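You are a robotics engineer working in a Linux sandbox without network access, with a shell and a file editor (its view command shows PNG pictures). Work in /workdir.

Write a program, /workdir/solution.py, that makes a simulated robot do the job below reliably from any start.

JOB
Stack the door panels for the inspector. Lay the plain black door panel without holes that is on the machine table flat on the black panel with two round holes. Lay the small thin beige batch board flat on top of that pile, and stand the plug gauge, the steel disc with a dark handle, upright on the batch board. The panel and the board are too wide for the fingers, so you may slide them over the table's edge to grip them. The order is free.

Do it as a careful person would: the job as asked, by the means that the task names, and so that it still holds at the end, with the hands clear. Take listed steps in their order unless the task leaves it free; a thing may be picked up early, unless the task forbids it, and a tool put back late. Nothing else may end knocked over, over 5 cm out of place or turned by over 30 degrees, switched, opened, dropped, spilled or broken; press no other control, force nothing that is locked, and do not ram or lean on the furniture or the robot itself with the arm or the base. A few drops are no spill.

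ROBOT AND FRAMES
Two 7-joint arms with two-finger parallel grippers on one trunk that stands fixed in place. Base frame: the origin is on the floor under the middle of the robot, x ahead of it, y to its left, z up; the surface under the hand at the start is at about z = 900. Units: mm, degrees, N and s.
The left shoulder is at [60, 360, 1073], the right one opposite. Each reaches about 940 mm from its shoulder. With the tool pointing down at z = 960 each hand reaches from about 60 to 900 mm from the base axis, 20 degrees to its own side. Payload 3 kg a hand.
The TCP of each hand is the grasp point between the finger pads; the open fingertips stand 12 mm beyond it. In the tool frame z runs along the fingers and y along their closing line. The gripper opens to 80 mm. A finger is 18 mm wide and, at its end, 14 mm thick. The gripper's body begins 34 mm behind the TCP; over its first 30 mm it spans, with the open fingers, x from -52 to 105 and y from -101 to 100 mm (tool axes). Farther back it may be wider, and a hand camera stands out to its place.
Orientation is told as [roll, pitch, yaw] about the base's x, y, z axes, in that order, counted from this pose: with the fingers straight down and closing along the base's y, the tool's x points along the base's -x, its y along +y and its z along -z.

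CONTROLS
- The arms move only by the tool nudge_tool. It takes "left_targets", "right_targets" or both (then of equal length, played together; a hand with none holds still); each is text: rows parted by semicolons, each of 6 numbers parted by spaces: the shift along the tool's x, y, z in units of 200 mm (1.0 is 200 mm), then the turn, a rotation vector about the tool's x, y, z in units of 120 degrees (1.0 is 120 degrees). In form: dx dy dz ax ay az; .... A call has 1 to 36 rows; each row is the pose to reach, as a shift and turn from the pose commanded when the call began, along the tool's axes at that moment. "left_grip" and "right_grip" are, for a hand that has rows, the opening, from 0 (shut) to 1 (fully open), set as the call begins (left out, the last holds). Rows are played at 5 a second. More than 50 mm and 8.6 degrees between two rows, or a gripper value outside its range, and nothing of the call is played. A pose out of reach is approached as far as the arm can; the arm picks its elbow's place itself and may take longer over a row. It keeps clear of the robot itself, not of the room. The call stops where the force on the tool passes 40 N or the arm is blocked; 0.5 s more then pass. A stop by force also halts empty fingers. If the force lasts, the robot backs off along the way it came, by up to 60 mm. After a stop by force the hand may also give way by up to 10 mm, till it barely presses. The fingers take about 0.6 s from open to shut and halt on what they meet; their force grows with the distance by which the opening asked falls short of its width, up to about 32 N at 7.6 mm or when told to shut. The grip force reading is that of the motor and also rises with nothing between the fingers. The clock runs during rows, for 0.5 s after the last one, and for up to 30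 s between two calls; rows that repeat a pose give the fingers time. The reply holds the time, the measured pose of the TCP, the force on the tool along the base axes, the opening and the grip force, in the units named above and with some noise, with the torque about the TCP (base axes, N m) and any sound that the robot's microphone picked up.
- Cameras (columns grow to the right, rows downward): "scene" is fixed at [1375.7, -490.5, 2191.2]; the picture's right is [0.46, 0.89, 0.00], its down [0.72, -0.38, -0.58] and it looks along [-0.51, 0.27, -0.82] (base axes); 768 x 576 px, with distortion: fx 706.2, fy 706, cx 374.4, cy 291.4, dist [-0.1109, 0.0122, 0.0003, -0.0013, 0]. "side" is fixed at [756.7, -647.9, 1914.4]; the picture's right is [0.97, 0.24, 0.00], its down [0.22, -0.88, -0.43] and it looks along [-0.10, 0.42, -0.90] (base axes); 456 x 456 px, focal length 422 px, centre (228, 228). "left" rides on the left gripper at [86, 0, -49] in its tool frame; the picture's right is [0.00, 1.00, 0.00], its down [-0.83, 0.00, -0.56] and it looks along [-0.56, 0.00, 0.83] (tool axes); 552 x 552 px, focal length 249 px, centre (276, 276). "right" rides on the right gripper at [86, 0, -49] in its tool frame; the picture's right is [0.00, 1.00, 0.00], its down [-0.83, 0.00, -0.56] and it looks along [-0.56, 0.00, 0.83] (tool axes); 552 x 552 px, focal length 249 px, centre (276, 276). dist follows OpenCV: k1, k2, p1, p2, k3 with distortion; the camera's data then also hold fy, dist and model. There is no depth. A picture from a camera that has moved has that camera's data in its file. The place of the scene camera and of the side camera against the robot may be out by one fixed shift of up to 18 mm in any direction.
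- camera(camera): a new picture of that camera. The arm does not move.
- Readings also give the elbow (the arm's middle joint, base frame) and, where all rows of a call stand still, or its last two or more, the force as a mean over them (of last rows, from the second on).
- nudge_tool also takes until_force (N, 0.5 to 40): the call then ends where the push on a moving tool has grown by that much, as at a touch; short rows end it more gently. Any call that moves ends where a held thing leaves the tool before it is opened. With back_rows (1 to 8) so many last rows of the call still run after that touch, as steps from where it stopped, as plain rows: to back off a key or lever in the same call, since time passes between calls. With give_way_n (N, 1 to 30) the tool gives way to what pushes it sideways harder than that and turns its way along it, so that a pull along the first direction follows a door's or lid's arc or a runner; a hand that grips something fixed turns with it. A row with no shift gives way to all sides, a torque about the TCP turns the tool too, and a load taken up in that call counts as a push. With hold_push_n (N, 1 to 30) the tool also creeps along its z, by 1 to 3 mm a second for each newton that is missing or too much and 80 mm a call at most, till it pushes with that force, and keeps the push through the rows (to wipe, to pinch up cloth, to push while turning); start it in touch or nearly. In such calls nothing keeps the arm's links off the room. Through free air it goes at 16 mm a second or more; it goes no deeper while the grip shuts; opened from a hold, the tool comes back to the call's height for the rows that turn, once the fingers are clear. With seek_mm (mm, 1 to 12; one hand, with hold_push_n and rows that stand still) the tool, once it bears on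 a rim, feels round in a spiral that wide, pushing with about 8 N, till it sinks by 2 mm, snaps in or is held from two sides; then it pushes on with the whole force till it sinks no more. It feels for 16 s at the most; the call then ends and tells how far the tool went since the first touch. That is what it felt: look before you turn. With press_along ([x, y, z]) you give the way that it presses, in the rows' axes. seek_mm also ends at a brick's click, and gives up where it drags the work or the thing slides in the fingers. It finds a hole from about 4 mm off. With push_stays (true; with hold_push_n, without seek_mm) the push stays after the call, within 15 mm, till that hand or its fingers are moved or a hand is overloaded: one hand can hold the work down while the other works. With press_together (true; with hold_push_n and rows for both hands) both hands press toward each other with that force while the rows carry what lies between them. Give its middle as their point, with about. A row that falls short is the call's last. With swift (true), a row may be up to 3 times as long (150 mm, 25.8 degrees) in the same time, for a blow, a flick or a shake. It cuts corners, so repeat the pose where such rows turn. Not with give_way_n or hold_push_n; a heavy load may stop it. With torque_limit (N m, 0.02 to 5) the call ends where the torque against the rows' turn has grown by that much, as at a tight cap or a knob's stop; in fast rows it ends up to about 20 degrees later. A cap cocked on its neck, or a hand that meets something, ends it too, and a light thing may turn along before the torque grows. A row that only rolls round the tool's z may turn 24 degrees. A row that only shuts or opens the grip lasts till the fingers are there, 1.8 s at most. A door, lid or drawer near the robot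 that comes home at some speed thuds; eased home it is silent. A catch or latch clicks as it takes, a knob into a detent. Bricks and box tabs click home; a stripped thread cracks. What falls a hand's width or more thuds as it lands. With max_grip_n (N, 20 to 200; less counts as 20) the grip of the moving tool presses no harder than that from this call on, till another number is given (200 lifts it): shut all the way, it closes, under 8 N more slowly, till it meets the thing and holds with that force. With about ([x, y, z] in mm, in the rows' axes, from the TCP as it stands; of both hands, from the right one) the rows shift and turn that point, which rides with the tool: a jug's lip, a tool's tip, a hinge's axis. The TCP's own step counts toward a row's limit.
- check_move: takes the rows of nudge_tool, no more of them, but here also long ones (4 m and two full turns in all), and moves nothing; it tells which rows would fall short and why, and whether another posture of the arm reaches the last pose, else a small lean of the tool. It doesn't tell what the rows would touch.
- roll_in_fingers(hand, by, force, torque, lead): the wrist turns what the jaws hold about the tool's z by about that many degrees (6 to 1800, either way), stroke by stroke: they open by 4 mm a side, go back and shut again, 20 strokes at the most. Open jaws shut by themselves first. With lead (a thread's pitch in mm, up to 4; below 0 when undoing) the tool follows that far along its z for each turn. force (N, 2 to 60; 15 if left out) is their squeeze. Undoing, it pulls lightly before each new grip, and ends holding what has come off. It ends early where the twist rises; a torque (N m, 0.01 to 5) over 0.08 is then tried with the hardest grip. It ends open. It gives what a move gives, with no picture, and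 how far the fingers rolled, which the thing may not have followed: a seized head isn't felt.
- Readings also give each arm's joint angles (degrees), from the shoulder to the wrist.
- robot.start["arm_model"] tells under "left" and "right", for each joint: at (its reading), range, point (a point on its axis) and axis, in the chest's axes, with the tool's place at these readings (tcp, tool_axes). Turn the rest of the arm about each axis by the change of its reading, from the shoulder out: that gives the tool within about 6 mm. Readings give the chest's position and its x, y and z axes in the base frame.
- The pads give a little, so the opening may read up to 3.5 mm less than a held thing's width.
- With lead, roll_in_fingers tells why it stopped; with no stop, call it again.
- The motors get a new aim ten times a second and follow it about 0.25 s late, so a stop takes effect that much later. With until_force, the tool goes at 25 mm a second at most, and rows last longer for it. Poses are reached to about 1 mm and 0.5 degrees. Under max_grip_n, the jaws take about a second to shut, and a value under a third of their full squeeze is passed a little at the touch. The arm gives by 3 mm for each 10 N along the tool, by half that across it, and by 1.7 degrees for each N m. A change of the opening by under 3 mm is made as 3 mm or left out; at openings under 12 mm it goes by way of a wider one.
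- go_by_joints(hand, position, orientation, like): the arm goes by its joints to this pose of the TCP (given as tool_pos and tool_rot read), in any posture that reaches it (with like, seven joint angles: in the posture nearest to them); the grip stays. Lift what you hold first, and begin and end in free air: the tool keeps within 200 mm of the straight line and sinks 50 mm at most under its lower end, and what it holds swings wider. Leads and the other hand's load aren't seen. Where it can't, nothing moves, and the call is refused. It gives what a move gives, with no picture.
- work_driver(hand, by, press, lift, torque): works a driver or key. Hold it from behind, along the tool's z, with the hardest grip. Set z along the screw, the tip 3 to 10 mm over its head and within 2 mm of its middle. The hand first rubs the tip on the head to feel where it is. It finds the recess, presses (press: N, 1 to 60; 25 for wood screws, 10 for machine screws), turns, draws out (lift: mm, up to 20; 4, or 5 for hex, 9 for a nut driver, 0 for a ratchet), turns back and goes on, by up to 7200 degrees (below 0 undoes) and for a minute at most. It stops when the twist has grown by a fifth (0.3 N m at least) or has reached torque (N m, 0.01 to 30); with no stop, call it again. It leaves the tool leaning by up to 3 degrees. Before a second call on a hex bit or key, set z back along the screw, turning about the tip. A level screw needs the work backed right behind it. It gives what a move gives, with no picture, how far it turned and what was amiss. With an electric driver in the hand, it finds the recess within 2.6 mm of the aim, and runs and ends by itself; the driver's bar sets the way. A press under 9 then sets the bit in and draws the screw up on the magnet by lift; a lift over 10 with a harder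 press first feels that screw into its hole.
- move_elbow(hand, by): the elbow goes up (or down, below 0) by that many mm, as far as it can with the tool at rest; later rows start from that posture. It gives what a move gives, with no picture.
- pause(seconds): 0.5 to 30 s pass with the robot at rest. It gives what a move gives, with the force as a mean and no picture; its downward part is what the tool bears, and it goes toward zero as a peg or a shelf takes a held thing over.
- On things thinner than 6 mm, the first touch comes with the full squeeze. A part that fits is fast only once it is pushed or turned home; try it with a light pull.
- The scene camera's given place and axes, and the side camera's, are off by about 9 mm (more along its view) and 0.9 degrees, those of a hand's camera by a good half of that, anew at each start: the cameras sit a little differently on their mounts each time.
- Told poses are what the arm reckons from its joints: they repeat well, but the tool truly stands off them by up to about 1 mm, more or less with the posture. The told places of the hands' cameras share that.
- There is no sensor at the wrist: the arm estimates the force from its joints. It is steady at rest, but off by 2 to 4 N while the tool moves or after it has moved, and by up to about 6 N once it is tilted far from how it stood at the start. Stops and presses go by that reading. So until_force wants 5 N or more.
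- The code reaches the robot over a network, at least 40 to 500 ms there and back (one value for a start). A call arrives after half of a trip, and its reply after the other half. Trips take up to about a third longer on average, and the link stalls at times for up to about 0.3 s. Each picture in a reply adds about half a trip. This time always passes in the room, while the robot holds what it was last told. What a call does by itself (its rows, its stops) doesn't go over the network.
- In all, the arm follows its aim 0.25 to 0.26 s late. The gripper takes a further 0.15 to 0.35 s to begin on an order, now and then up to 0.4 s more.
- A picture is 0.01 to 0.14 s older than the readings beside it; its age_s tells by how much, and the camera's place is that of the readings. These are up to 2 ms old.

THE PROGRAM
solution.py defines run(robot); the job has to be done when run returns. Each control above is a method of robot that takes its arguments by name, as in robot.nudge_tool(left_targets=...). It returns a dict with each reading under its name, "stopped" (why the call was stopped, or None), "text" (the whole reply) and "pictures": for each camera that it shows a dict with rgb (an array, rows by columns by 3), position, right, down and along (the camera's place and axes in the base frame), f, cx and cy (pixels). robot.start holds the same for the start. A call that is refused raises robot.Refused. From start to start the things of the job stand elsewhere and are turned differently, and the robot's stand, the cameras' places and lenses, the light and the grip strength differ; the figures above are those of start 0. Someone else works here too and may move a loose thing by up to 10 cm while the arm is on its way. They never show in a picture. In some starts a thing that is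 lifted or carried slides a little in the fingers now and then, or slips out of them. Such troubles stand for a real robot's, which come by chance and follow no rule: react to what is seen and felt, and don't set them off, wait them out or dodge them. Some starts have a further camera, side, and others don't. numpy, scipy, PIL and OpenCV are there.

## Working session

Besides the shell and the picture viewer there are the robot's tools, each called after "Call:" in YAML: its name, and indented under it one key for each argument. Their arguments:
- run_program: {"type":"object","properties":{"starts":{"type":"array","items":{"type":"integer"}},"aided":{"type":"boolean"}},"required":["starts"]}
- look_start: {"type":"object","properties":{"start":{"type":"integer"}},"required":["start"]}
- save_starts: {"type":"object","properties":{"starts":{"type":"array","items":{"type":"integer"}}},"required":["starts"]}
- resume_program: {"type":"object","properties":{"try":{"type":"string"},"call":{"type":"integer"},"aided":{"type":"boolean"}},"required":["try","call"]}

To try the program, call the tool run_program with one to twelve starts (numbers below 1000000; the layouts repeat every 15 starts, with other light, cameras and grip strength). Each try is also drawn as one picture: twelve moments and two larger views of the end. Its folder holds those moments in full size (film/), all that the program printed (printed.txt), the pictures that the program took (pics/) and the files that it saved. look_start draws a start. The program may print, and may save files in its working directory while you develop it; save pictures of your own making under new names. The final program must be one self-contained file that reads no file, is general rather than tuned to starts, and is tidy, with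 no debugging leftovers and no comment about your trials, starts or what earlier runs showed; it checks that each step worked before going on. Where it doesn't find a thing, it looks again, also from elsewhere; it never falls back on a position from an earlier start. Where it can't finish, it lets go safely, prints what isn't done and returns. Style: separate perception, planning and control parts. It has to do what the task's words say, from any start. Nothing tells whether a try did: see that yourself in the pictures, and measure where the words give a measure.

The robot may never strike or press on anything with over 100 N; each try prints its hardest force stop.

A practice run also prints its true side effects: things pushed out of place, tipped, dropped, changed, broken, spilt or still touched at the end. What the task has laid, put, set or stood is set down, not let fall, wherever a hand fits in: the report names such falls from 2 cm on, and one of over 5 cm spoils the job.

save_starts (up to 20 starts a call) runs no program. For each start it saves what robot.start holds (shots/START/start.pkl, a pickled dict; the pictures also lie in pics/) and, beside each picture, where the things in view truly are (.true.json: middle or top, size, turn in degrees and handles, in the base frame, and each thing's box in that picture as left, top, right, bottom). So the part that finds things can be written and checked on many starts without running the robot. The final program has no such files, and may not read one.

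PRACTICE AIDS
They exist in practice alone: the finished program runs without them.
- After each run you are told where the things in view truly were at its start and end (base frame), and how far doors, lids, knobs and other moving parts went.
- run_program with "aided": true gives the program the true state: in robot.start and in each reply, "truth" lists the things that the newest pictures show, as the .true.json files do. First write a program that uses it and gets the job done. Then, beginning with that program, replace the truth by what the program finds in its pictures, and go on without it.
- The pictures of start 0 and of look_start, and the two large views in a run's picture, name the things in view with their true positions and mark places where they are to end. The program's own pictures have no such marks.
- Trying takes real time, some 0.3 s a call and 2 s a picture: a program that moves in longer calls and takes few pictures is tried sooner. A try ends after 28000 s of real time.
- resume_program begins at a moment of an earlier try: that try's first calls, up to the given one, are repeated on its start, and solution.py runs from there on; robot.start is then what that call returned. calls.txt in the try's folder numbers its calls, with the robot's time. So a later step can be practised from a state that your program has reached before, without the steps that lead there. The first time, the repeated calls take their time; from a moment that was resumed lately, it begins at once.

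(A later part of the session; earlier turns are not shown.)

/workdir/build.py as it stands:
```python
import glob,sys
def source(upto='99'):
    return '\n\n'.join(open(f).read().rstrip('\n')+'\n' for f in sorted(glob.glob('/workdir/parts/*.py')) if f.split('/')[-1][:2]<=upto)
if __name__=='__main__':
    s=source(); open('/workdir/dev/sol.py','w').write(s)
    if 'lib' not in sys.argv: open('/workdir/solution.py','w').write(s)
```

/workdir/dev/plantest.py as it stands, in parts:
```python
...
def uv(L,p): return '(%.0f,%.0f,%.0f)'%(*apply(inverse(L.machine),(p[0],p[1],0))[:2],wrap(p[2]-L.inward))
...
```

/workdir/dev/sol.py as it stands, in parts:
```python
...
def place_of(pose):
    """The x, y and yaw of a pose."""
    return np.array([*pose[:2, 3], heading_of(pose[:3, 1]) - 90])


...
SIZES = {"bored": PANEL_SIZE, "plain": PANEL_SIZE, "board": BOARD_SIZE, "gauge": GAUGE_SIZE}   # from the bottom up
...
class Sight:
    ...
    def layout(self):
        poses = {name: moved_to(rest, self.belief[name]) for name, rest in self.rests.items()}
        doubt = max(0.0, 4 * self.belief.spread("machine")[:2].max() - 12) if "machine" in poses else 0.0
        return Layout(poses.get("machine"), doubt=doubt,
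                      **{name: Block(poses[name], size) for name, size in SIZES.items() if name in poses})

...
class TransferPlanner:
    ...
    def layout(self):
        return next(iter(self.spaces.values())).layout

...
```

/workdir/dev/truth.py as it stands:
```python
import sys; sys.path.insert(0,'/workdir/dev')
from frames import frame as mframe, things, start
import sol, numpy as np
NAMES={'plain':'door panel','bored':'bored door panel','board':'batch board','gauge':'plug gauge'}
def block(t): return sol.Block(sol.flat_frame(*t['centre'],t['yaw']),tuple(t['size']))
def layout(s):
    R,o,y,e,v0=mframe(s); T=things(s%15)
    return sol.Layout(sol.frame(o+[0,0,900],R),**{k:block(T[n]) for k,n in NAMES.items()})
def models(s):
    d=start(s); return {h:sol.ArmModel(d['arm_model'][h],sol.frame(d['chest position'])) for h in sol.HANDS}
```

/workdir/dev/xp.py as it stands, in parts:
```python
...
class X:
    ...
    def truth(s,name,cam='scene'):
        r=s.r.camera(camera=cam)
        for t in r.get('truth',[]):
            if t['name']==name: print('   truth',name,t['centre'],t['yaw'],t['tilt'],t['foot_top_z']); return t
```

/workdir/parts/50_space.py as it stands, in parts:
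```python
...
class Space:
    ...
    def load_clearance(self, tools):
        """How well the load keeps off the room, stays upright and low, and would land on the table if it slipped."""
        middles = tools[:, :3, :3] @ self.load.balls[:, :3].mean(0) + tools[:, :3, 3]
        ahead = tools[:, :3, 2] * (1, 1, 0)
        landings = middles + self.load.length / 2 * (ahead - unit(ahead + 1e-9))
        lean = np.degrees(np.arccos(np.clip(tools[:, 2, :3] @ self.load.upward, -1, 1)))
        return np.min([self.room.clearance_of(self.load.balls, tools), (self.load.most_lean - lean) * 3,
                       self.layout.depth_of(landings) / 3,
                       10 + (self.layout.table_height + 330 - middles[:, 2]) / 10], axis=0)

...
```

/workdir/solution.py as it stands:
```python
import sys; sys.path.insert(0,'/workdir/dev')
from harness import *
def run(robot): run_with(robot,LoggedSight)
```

```bash
cd /workdir; sed -n 262,310p parts/54_skills.py; cat parts/80_job.py
```

```text
    def length(self):
        return self.kind.size[0 if self.kind.grip_yaw == 0 else 1]

    @property
    def thickness(self):
        return self.kind.size[2]

    def _axes(self, bed, pitch):
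        axes = tool_axes(heading_of(bed[:3, 0]), pitch, self.roll)
        return axes, axes[:, 1] * np.sign(self.roll), axes[:, 2]

    def holding(self, bed, tilt):
        """The shut hand's pose when the thing is tilted about its far lower edge."""
        axes, above, ahead = self._axes(bed, tilt)
        return frame(apply(bed, (self.length / 2, 0, 0)) - (self.length - self.kind.depth) * ahead
                     + self.thickness / 2 * above, axes)

    def bearing(self, bed, rise, pitch, insertion):
        """The open hand's pose when the near edge rests on the lower finger, so far from its tip."""
        axes, above, ahead = self._axes(bed, pitch)
        edge = apply(bed, (self.length / 2 - math.sqrt(self.length ** 2 - rise ** 2), 0, rise))
        return frame(edge + FULL_OPENING / 2 * above + (insertion - FINGERTIP) * ahead, axes)

    def load(self, sag):
        """The held thing, both straight and sagging by so many degrees."""
        width = self.kind.size[1 if self.kind.grip_yaw == 0 else 0]
        balls = ball_grid((width, self.thickness, self.length), 45.0) + (0, 0, self.length / 2 - self.kind.depth, 0)
        sagging = moved_balls(frame(axes=turn_about((1, 0, 0), sag * np.sign(self.roll))), balls)
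        return Load(np.concatenate([balls, sagging[balls[:, 2] > 0]]), 0, tool_axes(0, 58, self.roll)[2], 40.0,
                    self.length)

    def headroom(self, sag):
        """By how much the thing is lifted so that its far edge is well clear, even if it sags."""
        sines = np.sin(np.radians([self.tilt, min(90.0, self.tilt + sag)]))
        return 40 + (self.length - self.kind.depth) * (sines[1] - sines[0])

    def pick(self, bed, sag):
        """Reaches in at an overhanging edge, tilts the thing on its far edge and lifts it."""
        bed = bed @ frame((self.kind.push, 0, 0))
        level = self.holding(bed, 0)
        tilting = [self.holding(bed, tilt) for tilt in subdivide([0, self.tilt], 7.0)[1:]]
        return Course({"ready": [backed_off(level, self.kind.depth + FINGERTIP + 22)], "reach": [level],
                       "tilt": tilting, "lift": [shifted(tilting[-1], self.headroom(sag) * UP)]})

    def lay(self, bed, sag, last_pitch=54.0):
        """Sets the far edge down, lowers the near one on the open hand's finger and draws that out."""
        low = self.kind.release_tilt
        lowering = [self.holding(bed, tilt) for tilt in subdivide([self.tilt, low], 7.0)]
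        drop = math.asin((FULL_OPENING - self.thickness) / 2 / self.length)
# ======================================================================================
# The job
# ======================================================================================

TITLES = {"bored": "the bored panel", "plain": "the plain panel", "board": "the batch board", "gauge": "the plug gauge"}
MOST_MISFIT = {"plain": (12.0, 4.0), "board": (25.0, 90.0)}     # mm and degrees off the middle of the support


def is_level(thing):
    return thing.pose[2, 2] > 0.999


def is_stacked(layout, name):
    """Whether a thing lies flat or stands upright on what it belongs on."""
    thing, support = getattr(layout, name), getattr(layout, SUPPORTS[name])
    return (thing is not None and support is not None and is_level(thing)
            and abs(thing.middle[2] - thing.size[2] / 2 - support.top) < PANEL_RECESS + 1
            and support.covers(thing.middle, GAUGE_SIZE[0] / 2 if name == "gauge" else 0))


def is_askew(layout, name):
    """Whether a stacked flat thing is too far off the middle of its support, and still free to be slid."""
    thing, support = getattr(layout, name), getattr(layout, SUPPORTS[name])
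    misfit = np.linalg.norm((thing.middle - support.middle)[:2]), abs(wrap(thing.yaw - support.yaw, 180))
    return (np.any(np.greater(misfit, MOST_MISFIT[name]))
            and not any(upper.top > thing.top and upper.gap_to(thing) < 0 for upper in layout.above(name)))


class Job:
    """Looks at the table and does what is left to do, step by step."""

    MOST_STEPS = 70
    MOST_SQUARINGS = 4

    def __init__(self, body, sight):
        self.body, self.sight = body, sight
        self.random = np.random.default_rng(0)
        self.resting = {}               # hand: the posture in which it has been put out of the way
        self.searches = {name: Search() for name in SIZES}
        self.squarings = 0
        self.failures = 0               # of late
        self.cargo = None               # while a thing is carried: its planner and its transfer

    @property
    def layout(self):
        return self.sight.layout

    def run(self):
        pictures = self.body.robot.start["pictures"]
        for hand, arm in self.body.arms.items():
            self.sight.calibrate(hand, pictures[hand], arm.width)
        self.study(pictures)
        for step in itertools.islice(iter(self.next_step, None), self.MOST_STEPS):
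            self.attempt(step)
        for _ in range(3):
            if self.cargo:
                self.attempt(self.put_back)
            if not self.cargo and not self.is_retired():
                self.attempt(self.retire)
        self.report()

    def next_step(self):
        """What is to be done next; None if all is done, or nothing more can be."""
        layout = self.layout
        if self.cargo:
            return self.deliver if self.sight.is_seen(SUPPORTS[self.cargo[0].name]) and self.failures < 3 else self.put_back
        if any(arm.strength is None for arm in self.body.arms.values()):
            return self.prepare
        for name in SIZES:
            if not self.is_known(name):
                return None if self.searches[name].is_exhausted else partial(self.look_for, name)
        for name in FLAT_KINDS:
            if not is_stacked(layout, name):
                return partial(self.fetch_flat if is_level(getattr(layout, name)) else self.pull_down, name)
            if is_askew(layout, name) and self.squarings < self.MOST_SQUARINGS:
                return partial(self.square, name)
        if not is_stacked(layout, "gauge"):
            return self.fetch_gauge
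        return None if self.is_retired() else self.retire

    def attempt(self, step):
        print("STEP", getattr(step, "func", step).__name__, getattr(step, "args", ""), self.body.readings["time_s"])  # DEV
        try:
            step()
            self.failures *= 0.7
        except Setback as setback:
            self.failures += 1
            print(f"Setback: {setback}.")
            self.note_loss()
            self.glance()

    def note_loss(self):
        """If the carried thing is gone from the hand, opens that and expects the thing below it."""
        if self.cargo and not self.carrier.is_holding:
            name, middle = self.cargo[0].name, self.load().middle
            self.cargo, carrier = None, self.carrier
            if self.sight.held:
                self.expect(name, self.layout.resting_pose(name, middle * (1, 1, 0)))
            carrier.let_go(FULL_OPENING)

    def report(self):
        undone = [f"{TITLES[name]} is not seen on {TITLES[support]}" for name, support in SUPPORTS.items()
                  if not (is_stacked(self.layout, name) and self.is_known(name))]
        if not self.is_retired():
            undone.append("the hands are not clear")
        print(f"Not done: {'; '.join(undone)}." if undone else "Done: the pile is stacked and the hands are clear.")

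    # Getting about ---------------------------------------------------------------------

    def space(self, hand, other_posture=None):
        other = self.body.other(hand)
        return Space(hand, self.body.arms[hand].model, self.layout,
                     robot_balls(other.model, other.posture if other_posture is None else other_posture))

    def spaces(self):
        """The room of each arm while the other one rests."""
        return {hand: self.space(hand, self.resting[self.body.other(hand).hand]) for hand in HANDS}

    def is_resting(self, hand):
        return hand in self.resting and np.abs(self.body.arms[hand].posture - self.resting[hand]).max() <= 3

    def is_retired(self):
        return all(self.is_resting(hand) for hand in HANDS)

    def rest(self, hand):
        if not self.is_resting(hand):
            space = self.space(hand)
            self.go_to(space, rest_fits(space))
            self.resting[hand] = self.body.arms[hand].posture

    def retire(self):
        """Folds both arms away and looks at the free table."""
        for hand in self.random.permutation(HANDS).tolist() if self.failures else HANDS:
            self.rest(hand)
        self.glance()

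    def prepare(self):
        self.retire()
        for arm in self.body.arms.values():
            arm.try_grip()
        print("strength", [arm.strength for arm in self.body.arms.values()])  # DEV

    def go_to(self, space, fits):
        """Takes the arm to the beginning of one of the fits, and gives that."""
        arm = self.body.arms[space.hand]
        found = plan_approach(space, arm.posture, fits, self.random)
        if not found:
            raise Setback(f"no free way is found for the {arm.hand} arm")
        arm.travel(space, found[0])
        return found[1]

    def approach(self, fits):
        """Clears the other arm away and takes the hand to where one of its fits begins; gives that."""
        arm = self.body.arms[min(fits, key=lambda fit: fit.cost).hand]
        self.rest(self.body.other(arm.hand).hand)
        fit = self.go_to(self.space(arm.hand), [fit for fit in fits if fit.hand == arm.hand])
        if arm.opening != fit.course.opening:
            arm.set_opening(fit.course.opening)
        return fit

    def make_ready(self, space, fit):
        """Makes sure that the arm can go through the course from the posture that it has come into."""
        arm = self.body.arms[fit.hand]
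        if course_clearance(space, arm.posture, fit.course.steps) < min(fit.clearance, 12) - 5:
            arm.settle(fit.postures[0])
            if course_clearance(space, arm.posture, fit.course.steps) < -8:
                raise Setback(f"the {arm.hand} arm has not come into the planned posture")

    # Looking ---------------------------------------------------------------------------

    def study(self, pictures):
        fingers, balls = zip(*(hand_hiders(arm.model, arm.posture, arm.pose, arm.width) for arm in self.body.arms.values()))
        load = [self.load().grown(4)] if self.cargo else []
        self.sight.study(pictures, [*itertools.chain(*fingers), *load], np.concatenate(balls))

    def glance(self, *hands):
        """Studies new pictures from the fixed cameras and those of these hands."""
        pictures = {}
        for camera in self.body.robot.start["pictures"]:
            if camera in hands or camera not in HANDS:
                pictures |= self.body.call("camera", camera=camera)["pictures"]
        self.study(pictures)

    def expect(self, name, pose):
        self.sight.expect(name, pose)
        self.searches[name] = Search()

    def is_known(self, name):
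        """Whether a thing has been seen well, or as well as further looks are likely to show it."""
        return self.sight.is_sure(name) or (
            self.sight.is_seen(name) and self.searches[name].has_dwelt_on(getattr(self.layout, name)))

    def look_for(self, name):
        search = self.searches[name]
        target = search.next_target(self.layout, name)
        fits = [fit for space in self.spaces().values() for fit in look_fits(space, target, search.eyes)]
        if not fits:
            raise Setback(f"no place is found from which to look for {TITLES[name]}")
        hand = min(fits, key=lambda fit: fit.cost + self.whim()
                   + joint_distance(self.body.arms[fit.hand].posture, fit.postures[0]) / 60).hand
        self.approach([fit for fit in fits if fit.hand == hand])
        self.glance(hand)
        search.eyes.append(apply(self.body.arms[hand].pose, HAND_CAMERA[:3, 3]))
        if self.sight.is_sure(name):
            self.searches[name] = Search()

    def confirm(self, fit, name, planned):
        """Looks whether a thing is still about where it was planned for; gives the course shifted to match."""
        self.glance(fit.hand)
        thing, axis = getattr(self.layout, name), 2 if name == "gauge" else 0
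        if not self.sight.is_seen(name) or np.linalg.norm(thing.middle - planned.middle) > 8 or (
                abs(thing.pose[:3, axis] @ planned.pose[:3, axis]) < math.cos(math.radians(4))):
            raise Setback(f"{TITLES[name]} is not where it was taken to be")
        return fit.course.shifted((thing.middle - planned.middle) * (1, 1, 0))

    # Sliding ---------------------------------------------------------------------------

    def whim(self):
        """A random cost that makes the next try differ from those that have just failed."""
        return self.random.uniform(0, 40 * min(self.failures, 4))

    def slide(self, planner, fits):
        """Slides a flat thing by the best of these strokes."""
        name = planner.name
        if not fits:
            raise Setback(f"no way is found to slide {TITLES[name]}")
        whims = {manner: 2 * self.whim() for manner in (PINCH, PRESS, LEAN)}
        fit = self.approach([replace(fit, course=replace(fit.course, cost=fit.course.cost + self.whim()
                                                         + whims[fit.course.manner])) for fit in fits])
        self.make_ready(self.space(fit.hand).without(name), fit)
        course = self.confirm(fit, name, planner.thing)
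        print("  stroke", fit.hand, fit.course.manner.touches.__name__, len(fit.postures) - 2, "steps; cost", round(fit.cost), "cl", round(fit.clearance), "from thing", np.round(apply(inverse(planner.thing.pose), fit.course.legs["touch"][0][:3, 3])))  # DEV
        before = getattr(self.layout, name).pose
        self.expect(name, before)
        self.expect(name, slide_with(self.body.arms[fit.hand], course) @ before)

    def square(self, name):
        """Slides a stacked thing to the middle of its support."""
        self.squarings += 1
        planner = Slide(self.layout, name, SUPPORTS[name])
        self.slide(planner, planner.strokes(self.spaces(), place_of(getattr(self.layout, SUPPORTS[name]).pose)))

    def pull_down(self, name):
        """Slides a flat thing off the edge that it leans on."""
        planner, spaces = Slide(self.layout, name), self.spaces()
        goal = planner.start + 80 * unit(planner.thing.pose[:3, 2] * (1, 1, 0))
        self.slide(planner, planner.strokes(spaces, goal) or planner.sidesteps(spaces, goal))

    # Carrying --------------------------------------------------------------------------

    @property
    def carrier(self):
        return self.body.arms[self.cargo[1].pick.hand]

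    def loaded_space(self):
        planner, transfer = self.cargo
        return planner.in_spaces(self.spaces()).loaded(transfer.pick.hand, transfer.grip)

    def load(self):
        """A box round the carried thing."""
        middles, radii = np.split(self.loaded_space().load.balls, [3], axis=1)
        return Block.spanning(self.carrier.pose, *zip((middles - radii).min(0), (middles + radii).max(0)))

    def fetch_flat(self, name):
        """Carries a flat thing to its support if a hand can take it where it lies, else slides it toward the edge."""
        strength = min(arm.strength for arm in self.body.arms.values())
        sag = float(np.clip(3.2 * (22.5 - strength), 3, 26)) if name == "plain" else 4.0
        planner, slide = FlatTransfer(self.spaces(), name, sag, self.random, self.whim), Slide(self.layout, name)
        if self.whim() < 80 and (transfer := planner.plan()):
            self.carry(planner, transfer)
        else:
            self.slide(slide, planner.strokes_to_edge(slide))

    def fetch_gauge(self):
        """Stands the gauge on the board or, if it lies so that no hand can do that, lays it elsewhere."""
        for kind in (GaugeTransfer,) if is_upright(self.layout.gauge.pose) else (GaugeTransfer, GaugeShift):
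            planner = kind(self.spaces(), self.random, self.whim)
            if transfer := planner.plan():
                return self.carry(planner, transfer)
        raise Setback(f"no way is found to move {TITLES['gauge']}")

    def carry(self, planner, transfer):
        name, pick, arm = planner.name, transfer.pick, self.body.arms[transfer.pick.hand]
        print("  transfer", arm.hand, {k: v for k, v in vars(transfer.grip).items() if k != "kind"}, round(transfer.pick.clearance), round(transfer.put.clearance), transfer.put.course.cost)  # DEV
        self.approach([pick])
        self.make_ready(self.space(arm.hand).without(name), pick)
        course = self.confirm(pick, name, planner.thing)
        self.expect(name, getattr(self.layout, name).pose)
        self.cargo = planner, transfer
        pick_up(arm, course, transfer.grip.thickness)
        self.expect(name, None)
        arm.travel(self.loaded_space(), transfer.way)
        self.put(planner, transfer.put)

    def deliver(self):
        """Plans anew how to take the carried thing to its support."""
        earlier, transfer = self.cargo
        planner = earlier.in_spaces(self.spaces())
        self.put(planner, self.go_to(self.loaded_space(), planner.puts(transfer.pick.hand, transfer.grip)))

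    def put(self, planner, fit):
        self.make_ready(self.space(fit.hand), fit)
        course = self.confirm(fit, SUPPORTS[planner.name], planner.support)
        (stand_down if planner.name == "gauge" else lay_down)(self.carrier, course)
        self.cargo = None
        self.expect(planner.name, course.outcome)

    def put_back(self):
        """Sets the carried thing down where it was taken up."""
        planner, transfer = self.cargo
        self.go_to(self.loaded_space(), [replace(transfer.pick, postures=transfer.pick.postures[::-1])])
        undo_pick(self.carrier, transfer.pick.course)
        self.cargo = None
        self.expect(planner.name, planner.thing.pose)


def run(robot):
    Job(Body(robot), Sight()).run()
```

```bash
cd /workdir; cat parts/70_control.py parts/72_handling.py; cat dev/ss_dummy 2>/dev/null; grep -E "^(2|12|14|1) " out/ss_base.txt out/ss_v1.txt | cut -c1-160 | head -30
```

```text
# ======================================================================================
# Control: the arms
# ======================================================================================

class Setback(Exception):
    """A step has not worked; the job goes on from a new look at the table."""


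class Body:
    """The robot's controls and its latest readings."""

    def __init__(self, robot):
        self.robot, self.readings = robot, dict(robot.start)
        chest = frame(robot.start["chest position"], np.array(robot.start["chest axes"], float).T)
        self.arms = {hand: Arm(self, hand, ArmModel(robot.start["arm_model"][hand], chest)) for hand in HANDS}

    def call(self, control, **arguments):
        try:
            reply = getattr(self.robot, control)(**arguments)
        except self.robot.Refused as refusal:
            raise Setback(f"the robot has refused a call ({refusal})") from refusal
        self.readings.update(reply)
        return reply

    def other(self, hand):
        return self.arms[HANDS[1 - HANDS.index(hand)]]


class Arm:
    """One arm, moved through tool poses of the base frame."""

    ROWS_PER_CALL = 36
    STRAY = 10.0            # degrees by which a joint may leave a planned way

    def __init__(self, body, hand, model):
        self.body, self.hand, self.model = body, hand, model
        self.aim = self.pose            # the commanded pose
        self.opening = self.width       # the commanded opening
        self.strength = None            # the grip force that it reads when shut on nothing
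        self.least_width = None         # while it holds something: under this width the thing is gone

    def _reading(self, name):
        return self.body.readings[f"{self.hand}_{name}"]

    @property
    def pose(self):
        turn = Rotation.from_euler("xyz", self._reading("tool_rot"), degrees=True)
        return frame(self._reading("tool_pos"), turn.as_matrix() @ TOOL_DOWN)

    @property
    def posture(self):
        return np.array(self._reading("joint angles"), float)

    @property
    def width(self):
        return self._reading("width")

    @property
    def grip_force(self):
        return self._reading("gripper_force")

    @property
    def is_holding(self):
        return self.least_width is not None

    def _check_hold(self):
        if self.is_holding and self.width < self.least_width:
            self.least_width = None
            raise Setback("the held thing has slipped out of the fingers")

    def play(self, poses, **options):
        """Plays poses as rows; tells whether all of them were reached."""
        while len(poses):
            relative = inverse(self.aim) @ poses[:self.ROWS_PER_CALL]
            turns = Rotation.from_matrix(relative[:, :3, :3]).as_rotvec(degrees=True)
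            count = max(1, leading(np.linalg.norm(turns, axis=1) < 100))
            rows = np.column_stack([relative[:count, :3, 3] / 200, turns[:count] / 120])
            reply = self.body.call("nudge_tool", **options, **{
                f"{self.hand}_targets": "; ".join(" ".join(f"{number:.5f}" for number in row) for row in rows),
                f"{self.hand}_grip": min(1.0, self.opening / FULL_OPENING)})
            cut_short = bool(reply["stopped"]) or any("out of reach" in key for key in reply)
            self.aim = self.pose if cut_short else poses[count - 1]
            self._check_hold()
            if cut_short:
                return False
            poses = poses[count:]
        return True

    def try_move(self, poses, step=25.0, turn=5.0, **options):
        return self.play(interpolate(self.aim, poses, step, turn), **options)

    def move(self, poses, step=25.0, turn=5.0, **options):
        if not self.try_move(poses, step, turn, **options):
            raise Setback(f"the {self.hand} hand was held up on its way")

    def persist(self, poses, step, turn, unless=lambda: False):
        """Goes through the poses; where a jolt stops the hand, it goes on gently from there."""
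        steps = interpolate(self.aim, poses, step, turn)
        for _ in range(4):
            if self.play(steps) or unless():
                return
            nearest = nearest_pose(steps, self.aim)
            steps = np.concatenate([interpolate(self.aim, steps[nearest:nearest + 1], 1.0, turn), steps[nearest + 1:]])
        raise Setback(f"the {self.hand} hand is held up again and again")

    def set_opening(self, opening, rows=4):
        """Opens or shuts the fingers and gives them time for it."""
        self.opening = opening
        self.play(np.array([self.aim] * rows))

    def try_grip(self):
        self.set_opening(0.0, rows=6)
        self.strength = max(self.grip_force, 5.0)
        self.set_opening(FULL_OPENING)

    def take_hold(self, thickness):
        """Shuts the fingers; tells whether they hold something of about that thickness."""
        self.set_opening(0.0, rows=7)
        if thickness - 4.5 <= self.width <= thickness + 6:
            self.least_width = self.width / 2
        return self.is_holding

    def let_go(self, *openings):
        self.least_width = None
        for opening in openings:
            self.set_opening(opening, rows=3)

    def travel(self, space, way):
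        """Follows a planned way: by rows where the arm keeps to it by itself, else by its joints."""
        pace = 1.0 if space.load is None else 0.6
        way = self._paced(space, way, pace)
        while len(way):
            tools = self.model.tools(way)
            needed = np.minimum(np.minimum.accumulate(space.clearance(way)), min(15, space.clearance(self.posture[None])[0])) - 6
            path, clearance = space.follow(self.posture[None], tools[None, :self.ROWS_PER_CALL])
            free = clearance[0] >= needed[:self.ROWS_PER_CALL]
            count = leading(free & (np.abs(path[0] - way[:self.ROWS_PER_CALL]).max(1) < self.STRAY))
            if count < min(4, len(way)):
                hopped = self._hop_along(space, way, needed, 25 * pace)
                if hopped:
                    way = way[hopped:]
                    continue
                count = leading(free[:4])
            if not count:
                raise Setback(f"the {self.hand} arm does not follow its way")
            self.move(tools[:count], 45, 7.5)
            way = way[count:]

    def _paced(self, space, way, pace):
        """The way cut into the steps of one row each; they are shorter where it is narrow."""
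        way = np.concatenate([[self.posture], way[1:] if len(way) > 1 else way])
        tools = self.model.tools(way)
        gaps = np.array([pose_gap(a, b) for a, b in itertools.pairwise(tools)]) / (38, 6)
        rows = np.maximum(gaps.max(1), np.abs(np.diff(way, axis=0)).max(1) / 6)
        rows /= np.minimum(pace, np.clip(space.clearance(way[1:]) / AMPLE, 0.4, 1))
        marks = np.concatenate([[0], np.cumsum(rows + 1e-6)])
        wanted = np.linspace(0, marks[-1], math.ceil(marks[-1]) + 1)[1:]
        return np.column_stack([np.interp(wanted, marks, joint) for joint in way.T])

    def _hop_along(self, space, way, needed, longest):
        """Goes by the joints as far along the way as a free straight line leads; gives how far."""
        for count in range(max(1, leading(np.abs(way - self.posture).max(1) <= longest)), 0, -1):
            line = np.linspace(self.posture, way[count - 1], 8)
            level = np.abs(space.levelled(line) - line).max() < 4
            if count == 1 or level and space.clearance(line).min() >= needed[count - 1] + 3:
                return count if self.hop(way[count - 1]) else 0
        return 0

    def settle(self, posture):
        """Takes up a nearby posture closely: where the elbow falls short of it, the arm is sent as far beyond."""
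        if self.hop(posture) and 1.5 < np.abs(posture - self.posture).max() < 10:
            self.hop(posture, beyond=posture - self.posture)

    def hop(self, posture, beyond=0.0):
        """Goes to a nearby posture by the joints; tells whether the robot agreed to that."""
        tool = self.model.tool(posture)
        turn = Rotation.from_matrix(tool[:3, :3] @ TOOL_DOWN).as_euler("xyz", degrees=True)
        try:
            reply = self.body.call("go_by_joints", hand=self.hand, position=tool[:3, 3].tolist(),
                                   orientation=turn.tolist(), like=(posture + beyond).tolist())
        except Setback:
            return False
        self.aim = self.pose if reply["stopped"] else tool
        self._check_hold()
        if reply["stopped"]:
            raise Setback(f"the {self.hand} arm was held up on its way")
        return True
# ======================================================================================
# Control: handling the things
# ======================================================================================

@contextmanager
def retreating(arm, poses):
    """Takes the open hand out of harm's way through these poses if what is done inside fails."""
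    try:
        yield
    except Setback:
        if not arm.is_holding:
            arm.set_opening(FULL_OPENING)
            arm.try_move(poses() if callable(poses) else poses, step=10, turn=3)
        raise


def feel_top(arm, touch, sink):
    """Sends the hand so far below the top of a thing; gives how far over the touch pose that top is."""
    arm.move([shifted(touch, 5 * UP)], step=5, until_force=10)
    for depth in (sink, sink + 2, sink + 4):
        arm.persist([shifted(touch, -depth * UP)], 0.8, 1)
        if arm.pose[2, 3] - arm.aim[2, 3] > max(1.2, sink - 2):
            return arm.pose[2, 3] - touch[2, 3]
    raise Setback("the fingers find nothing to press on")


def pinch_frame(arm, touch):
    """Takes a panel's frame between the fingers; gives how far over the touch pose the hand is then."""
    level = feel_top(arm, touch, 2.5) + 1.1
    if level > PANEL_RECESS + 0.3:
        raise Setback("the finger has not come down into the panel's field")
    for opening in (FULL_OPENING, FRAME_WIDTH + 10, FRAME_WIDTH - np.clip(150 / arm.strength, 5, 9)):
        arm.opening = opening
        arm.persist([shifted(touch, level * UP)] * (1 if opening == FULL_OPENING else 5), 1, 1)
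    if abs(arm.width - FRAME_WIDTH) > 2.5:
        raise Setback("the fingers have not got hold of the panel's frame")
    return level


def slide_with(arm, course):
    """Puts the hand on a flat thing, slides it and takes the hand off again; gives how the hand has moved."""
    touch, manner = course.legs["touch"][0], course.manner

    def has_lost_it():
        return manner is PINCH and abs(arm.width - FRAME_WIDTH) > 2.5

    with retreating(arm, lambda: [shifted(arm.pose, HOVER * UP)]):
        level = pinch_frame(arm, touch) if manner is PINCH else feel_top(arm, touch, manner.sink) - manner.sink
        start = arm.aim
        way = interpolate(start, [shifted(pose, level * UP) for pose in course.legs["slide"]], 10, 2.2)
        for part in np.array_split(way, math.ceil(len(way) / 12)):
            arm.persist(part, 11, 2.5, unless=has_lost_it)
            if has_lost_it():
                break
        print("  slid", round(level + manner.sink, 1), np.round(arm.pose[:3, 3] - arm.aim[:3, 3], 1), arm.width, arm._reading("force"))  # DEV
        end = way[nearest_pose(way, arm.aim)]
        if manner is PINCH:
            arm.opening = FRAME_WIDTH + 14
            arm.persist([arm.aim] * 4, 1, 1)
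        arm.persist([shifted(end, (manner.sink + 4) * UP)], 4, 2)
    arm.opening = FULL_OPENING
    arm.move([shifted(end, (HOVER - level) * UP)], step=12)
    return end @ inverse(start)


def pick_up(arm, course, thickness):
    """Reaches in, shuts the fingers on the thing and lifts it."""
    legs = course.legs
    with retreating(arm, legs["ready"]):
        arm.move(legs["reach"], step=5, until_force=12)
        if not arm.take_hold(thickness):
            raise Setback("the fingers have not got hold of the thing")
    print("held", arm.width, arm.grip_force, arm._reading("force"))  # DEV
    with retreating(arm, lambda: [shifted(backed_off(arm.pose, 50), 20 * UP)]):
        lifted = arm.try_move(legs.get("tilt", []) + legs["lift"], step=12, turn=3)
    print("lifted", arm.width, arm.grip_force, arm._reading("force"))  # DEV
    if not lifted:
        undo_pick(arm, course)
        raise Setback("the thing has not come up freely")


def undo_pick(arm, course):
    """Goes back through the course that has picked a thing up, and lets go of it where it lay."""
    legs = course.legs
    steps = interpolate(legs["reach"][0], legs["reach"] + legs.get("tilt", []) + legs["lift"], 6, 2.5)
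    arm.try_move(steps[nearest_pose(steps, arm.aim)::-1], step=7, turn=3)
    arm.let_go(arm.width + 8, FULL_OPENING)
    arm.move(legs["ready"], step=8)


def lay_down(arm, course):
    """Lands a flat thing on its far edge, eases the near edge down and draws the finger out."""
    legs = course.legs
    arm.move(legs["land"][:1], step=6)
    print("landed", arm.width, arm._reading("force"))  # DEV
    arm.move(legs["land"][1:], step=10, turn=2.5)
    print("lowered", arm.width, arm._reading("force"))  # DEV
    arm.let_go(*np.linspace(arm.width, FULL_OPENING, 5)[1:])
    outward = (legs["draw"][0] - legs["ease"][-1])[:3, 3]
    with retreating(arm, lambda: [shifted(arm.pose, 2 * outward + 4 * UP), shifted(arm.pose, 2 * outward + 45 * UP)]):
        arm.move(legs["ease"], step=6, turn=2.5)
        print("eased", arm._reading("force"))  # DEV
        arm.move(legs["draw"], step=3)
    arm.move(legs["leave"], step=12)


def stand_down(arm, course):
    """Lowers the gauge till it stands, opens the fingers and draws back."""
    land = course.legs["land"][0]
    if arm.try_move([shifted(land, 14 * UP)], step=5, until_force=8):
        arm.try_move([shifted(land, -5 * UP)], step=1.5, until_force=6)
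    print("stood", np.round(arm.pose[:3, 3] - land[:3, 3], 1), arm.width, arm._reading("force"))  # DEV
    arm.let_go(arm.width + 8, FULL_OPENING)
    arm.move([shifted(pose, (arm.aim[2, 3] - land[2, 3]) * UP) for pose in course.legs["leave"]], step=10)
out/ss_base.txt:1 0 n=1 t=8 (131,72,161) rPI(48,72,90) => r t50 pick 41 put 0/21
out/ss_base.txt:1 1 n=1 t=7 (131,74,161) rPI(43,-106,75) => r t50 pick 42 put 0/24
out/ss_base.txt:1 2 n=1 t=7 (129,71,159) rPI(43,-109,75) => r t50 pick 42 put 0/24
out/ss_base.txt:2 0 n=4 t=23 (152,-83,12) lLE(76,-2,12) lLE(35,87,12) lLE(25,44,12) lPI(35,90,60) => l t30 pick 21 put 32/36
out/ss_base.txt:2 1 n=3 t=17 (154,-79,13) lLE(74,37,13) lLE(25,37,12) lPI(35,84,60) => l t30 pick 14 put 44/37
out/ss_base.txt:2 2 n=2 t=12 (155,-81,13) lLE(75,35,13) lPI(25,79,48) => l t30 pick 18 put 44/41
out/ss_base.txt:12 0 n=5 t=17 (128,-63,-58) lLE(25,27,-58) lPI(26,27,-76) lPI(29,27,-88) lPI(31,26,-106) lPI(25,27,-132) => l t50 pick 40 put 0/34
out/ss_base.txt:12 1 n=6 t=23 (127,-65,-57) lLE(25,25,-57) lPI(25,27,-80) lPI(24,24,-90) lPI(26,22,-104) rPI(26,23,-108) lPI(25,23,-132) => l t50 pick 29 put 0/
out/ss_base.txt:12 2 n=6 t=29 (127,-63,-58) lLE(25,27,-58) lPI(24,26,-74) lPI(25,23,-89) lPI(25,21,-104) rPI(23,20,-108) lPI(43,112,-105) => l t50 pick 33 put 4
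out/ss_base.txt:14 0 n=1 t=5 (128,12,-23) rPI(43,-168,-75) => r t30 pick 38 put 57/43
out/ss_base.txt:14 1 n=1 t=6 (127,8,-25) rPI(43,-172,-75) => r t50 pick 29 put 62/32
out/ss_base.txt:14 2 n=1 t=6 (128,9,-23) rPI(43,-126,-75) => r t50 pick 27 put 62/36
out/ss_v1.txt:1 0 n=1 t=14 (131,72,161) lPI(47,-63,90) => r t50 pick 40 put 0/21
out/ss_v1.txt:1 1 n=1 t=14 (131,74,161) rPI(48,74,90) => r t50 pick 40 put 0/23
out/ss_v1.txt:1 2 n=1 t=34 (129,71,159) lPI(48,-64,90) => r t50 pick 41 put 0/24
out/ss_v1.txt:2 0 n=4 t=118 (152,-83,12) lLE(71,73,12) lLE(25,117,12) lLE(25,29,12) lPI(35,120,60) => l t30 pick 41 put 44/41
out/ss_v1.txt:2 1 n=2 t=45 (154,-79,13) lLE(74,37,13) lPI(35,127,60) => l t30 pick 32 put 44/37
out/ss_v1.txt:2 2 n=2 t=56 (155,-81,13) lLE(75,35,13) lPI(35,124,60) => l t30 pick 42 put 44/41
out/ss_v1.txt:12 0 n=1 t=17 (128,-63,-58) lPI(43,117,-105) => l t50 pick 30 put 0/34
out/ss_v1.txt:12 1 n=1 t=14 (127,-65,-57) lPI(43,115,-105) => l t50 pick 31 put 0/35
out/ss_v1.txt:12 2 n=1 t=11 (127,-63,-58) lPI(25,27,-132) => l t50 pick 32 put 0/34
out/ss_v1.txt:14 0 n=1 t=11 (128,12,-23) rPI(43,-168,-75) => r t30 pick 38 put 57/43
out/ss_v1.txt:14 1 n=1 t=11 (127,8,-25) rPI(43,-127,-75) => r t50 pick 27 put 62/37
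out/ss_v1.txt:14 2 n=1 t=7 (128,9,-23) rPI(43,-126,-75) => r t50 pick 27 put 62/36
```

```bash
cd /workdir; export OMP_NUM_THREADS=1 OPENBLAS_NUM_THREADS=1; sed -i 's|self.layout.depth_of(landings) / 3,|self.layout.depth_of(landings) / 2,|' parts/50_space.py; python3 build.py lib; cd dev; (timeout 500 python3 slidesim.py plain 3 0 2 > /tmp/a.txt 2>&1 & timeout 500 python3 slidesim.py plain 2 0 14 12 1 7 > /tmp/b.txt 2>&1; wait); cat /tmp/a.txt /tmp/b.txt | cut -c1-200
```

```text
2 0 n=3 t=323 (152,-83,12) lLE(67,48,12) lPI(35,137,60) lLE(35,94,60) land 46/10 way 72 cl 5 => l t30 pick 22 put 69/41
14 0 n=1 t=10 (128,12,-23) rPI(43,-123,-75) land 52/49 way 44 cl 14 => r t50 pick 27 put 62/32
14 1 n=1 t=10 (127,8,-25) rPI(43,-127,-75) land 51/51 way 78 cl 8 => r t50 pick 27 put 62/37
12 0 n=1 t=32 (128,-63,-58) lPI(43,117,-105) land 54/43 way 101 cl 10 => l t30 pick 26 put 57/37
12 1 n=1 t=34 (127,-65,-57) lPI(35,70,-120) land 45/33 way 83 cl 11 => l t30 pick 21 put 57/44
1 0 n=1 t=23 (131,72,161) lPI(47,-18,90) land 57/36 way 101 cl 15 => r t30 pick 28 put 32/39
1 1 n=1 t=33 (131,74,161) lPI(48,29,90) land 58/41 way 87 cl 18 => r t30 pick 43 put 32/40
7 0 n=1 t=17 (116,95,-121) rPI(48,95,-90) land 57/41 way 64 cl 17 => r t50 pick 43 put 47/39
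7 1 n=1 t=20 (118,93,-121) rPI(48,93,-90) land 57/27 way 80 cl 10 => r t50 pick 47 put 72/23
```

```bash
cd /workdir; ls shots/2 shots/2/pics | head -20; sed -n 1,60p dev/plantest.py
```

```text
shots/2:
pics
start.pkl

shots/2/pics:
000_left.json
000_left.png
000_left.true.json
000_right.json
000_right.png
000_right.true.json
000_scene.json
000_scene.png
000_scene.true.json
000_side.json
000_side.png
000_side.true.json
import truth,sol,numpy as np,time,sys
from sol import *
def rested(s):
    rng=np.random.default_rng(0)
    L=truth.layout(s); M=truth.models(s); d=truth.start(s); Q={h:np.array(d[h+'_joint angles']) for h in HANDS}
    for h,o in (HANDS,HANDS[::-1]):
        Q[h]=rest_fits(Space(h,M[h],L,robot_balls(M[o],Q[o])))[0].postures[0]
    return L,M,Q
def spaces(L,M,Q): return {h:Space(h,M[h],L,robot_balls(M[o],Q[o])) for h,o in (HANDS,HANDS[::-1])}
def uv(L,p): return '(%.0f,%.0f,%.0f)'%(*apply(inverse(L.machine),(p[0],p[1],0))[:2],wrap(p[2]-L.inward))
def stacked(L,name):
    sup=getattr(L,SUPPORTS[name]); th=getattr(L,name)
    return replace(L,**{name:Block(flat_frame(*sup.middle[:2],sup.top+th.size[2]/2-(2.4 if name=='board' else 0),sup.yaw),th.size)})
if __name__=='__main__':
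  for s in map(int,sys.argv[1:]):
    L,M,Q=rested(s); rng=np.random.default_rng(0)
    for name in ('plain','board'):
        S=spaces(L,M,Q); t=time.time()
        ft=FlatTransfer(S,name,15 if name=='plain' else 5,rng); sl=Slide(L,name); msg='NONE'
        tr=ft.plan(ft.edge_places(sl)); t1=time.time()-t
        if tr:
            hd=heading_of(tr.put.course.steps[0][:3,2]); sp=ft.loaded(tr.pick.hand,tr.grip)
            msg='%s r%d t%d spot %s cl %.0f | lay head %.0f cost %.0f cl %.0f | carry %d cl %.0f | t1 %.1f | from %s'%(tr.pick.hand[0],tr.grip.roll,tr.grip.tilt,uv(L,tr.pick.course.place),tr.pick.clearance,wrap(hd-L.inward),tr.put.course.cost,tr.put.clearance,len(tr.way),sp.clearance(tr.way).min(),t1,uv(L,sl.start))
            L2=L; goal=tr.pick.course.place
            for k in range(5):
                sl=Slide(L2,name); S=spaces(L2,M,Q); st=[]
                way=sl.way(goal)
                if way is None: msg+=' NO WAY'; break
                st=sorted([f for h in HANDS for f in sl.strokes(S[h],way)],key=lambda f:f.cost)
                for alt in ([] if st else sl.sidesteps(goal)):
                    st=sorted([f for h in HANDS for f in sl.strokes(S[h],alt)],key=lambda f:f.cost)
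                    if st: msg+=' SIDE'; break
                if not st: msg+=' NO STROKE'; break
                f=st[0]; th=Block(f.course.legs['slide'][-1]@inverse(f.course.legs['touch'][0])@sl.thing.pose,sl.thing.size); L2=replace(L2,**{name:th})
                msg+=' > %s%d c%d %s'%(f.hand[0],round(np.degrees(np.arcsin(min(1,-f.course.steps[0][2,2])))),f.clearance,uv(L,place_of(th.pose)))
                if np.linalg.norm(th.middle[:2]-goal[:2])<1 and abs(wrap(th.yaw-goal[2],180))<2: break
        print(s,name,msg,'t %.1f'%(time.time()-t),flush=True)
        L=stacked(L,name)
    S=spaces(L,M,Q); t=time.time(); tr=GaugeTransfer(S,rng).plan()
    print(s,'gauge',tr and (tr.pick.hand,tr.grip,round(tr.pick.clearance),round(tr.put.clearance),len(tr.way)),'t %.1f'%(time.time()-t))
```

View /workdir/shots/2/pics/000_scene.png

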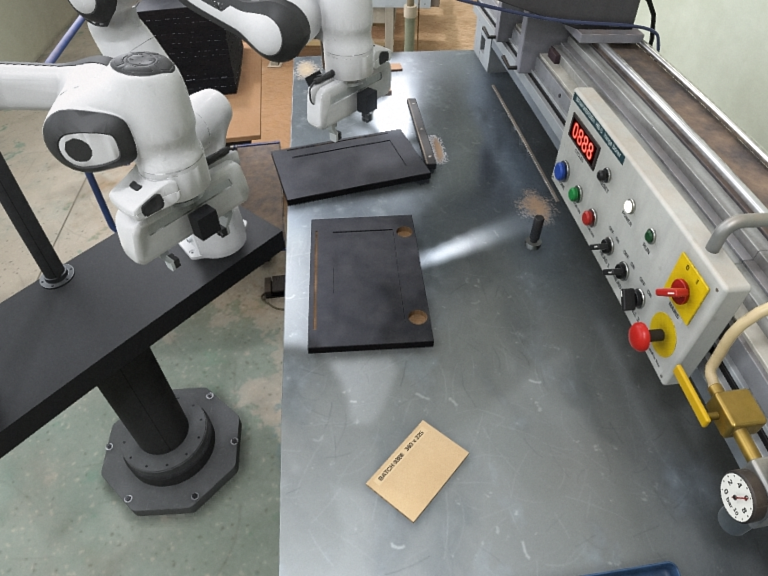

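```bash
cd /workdir/dev; export OMP_NUM_THREADS=1 OPENBLAS_NUM_THREADS=1; python3 - <<'E'
from plantest import *
for s in range(15):
    L=truth.layout(s)
    print(s,'base',uv(L,(0,0,0)),*[n+uv(L,place_of(getattr(L,n).pose)) for n in SIZES])
E
```

```text
0 base (-550,-359,0) bored(112,-369,102) plain(104,97,-112) board(206,-881,-113) gauge(302,-462,-107)
1 base (-500,-309,45) bored(188,-501,59) plain(130,71,161) board(54,-857,-140) gauge(210,-231,73)
2 base (-500,-359,-45) bored(164,-490,88) plain(153,-82,12) board(211,-903,44) gauge(533,-421,-47)
3 base (-450,-409,45) bored(141,-458,-96) plain(162,27,119) board(61,-792,-17) gauge(360,-591,95)
4 base (-550,-359,45) bored(140,-526,-105) plain(130,-12,150) board(136,-810,-176) gauge(517,-440,134)
5 base (-500,-409,0) bored(166,-565,108) plain(97,-40,-101) board(111,-944,-173) gauge(404,-214,90)
6 base (-400,-459,0) bored(201,-634,0) plain(136,55,-154) board(71,-955,25) gauge(371,-453,70)
7 base (-550,-409,45) bored(196,-497,-96) plain(117,94,-121) board(82,-775,-160) gauge(215,-234,25)
8 base (-550,-359,45) bored(116,-549,92) plain(137,73,-37) board(64,-901,-123) gauge(303,-220,-150)
9 base (-450,-309,0) bored(129,-499,-96) plain(119,-73,-115) board(72,-863,40) gauge(370,-584,-150)
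10 base (-450,-609,0) bored(155,-665,-50) plain(159,-5,-88) board(57,-999,25) gauge(420,-421,-5)
11 base (-350,-409,0) bored(295,-585,101) plain(210,72,-98) board(188,-880,23) gauge(292,-218,-99)
12 base (-350,-509,0) bored(93,-485,95) plain(128,-63,-58) board(51,-769,-8) gauge(514,-535,11)
13 base (-500,-359,0) bored(147,-454,83) plain(123,-18,129) board(110,-774,-125) gauge(405,-565,82)
14 base (-350,-309,0) bored(370,-586,179) plain(126,10,-24) board(63,-720,67) gauge(252,-301,39)
```

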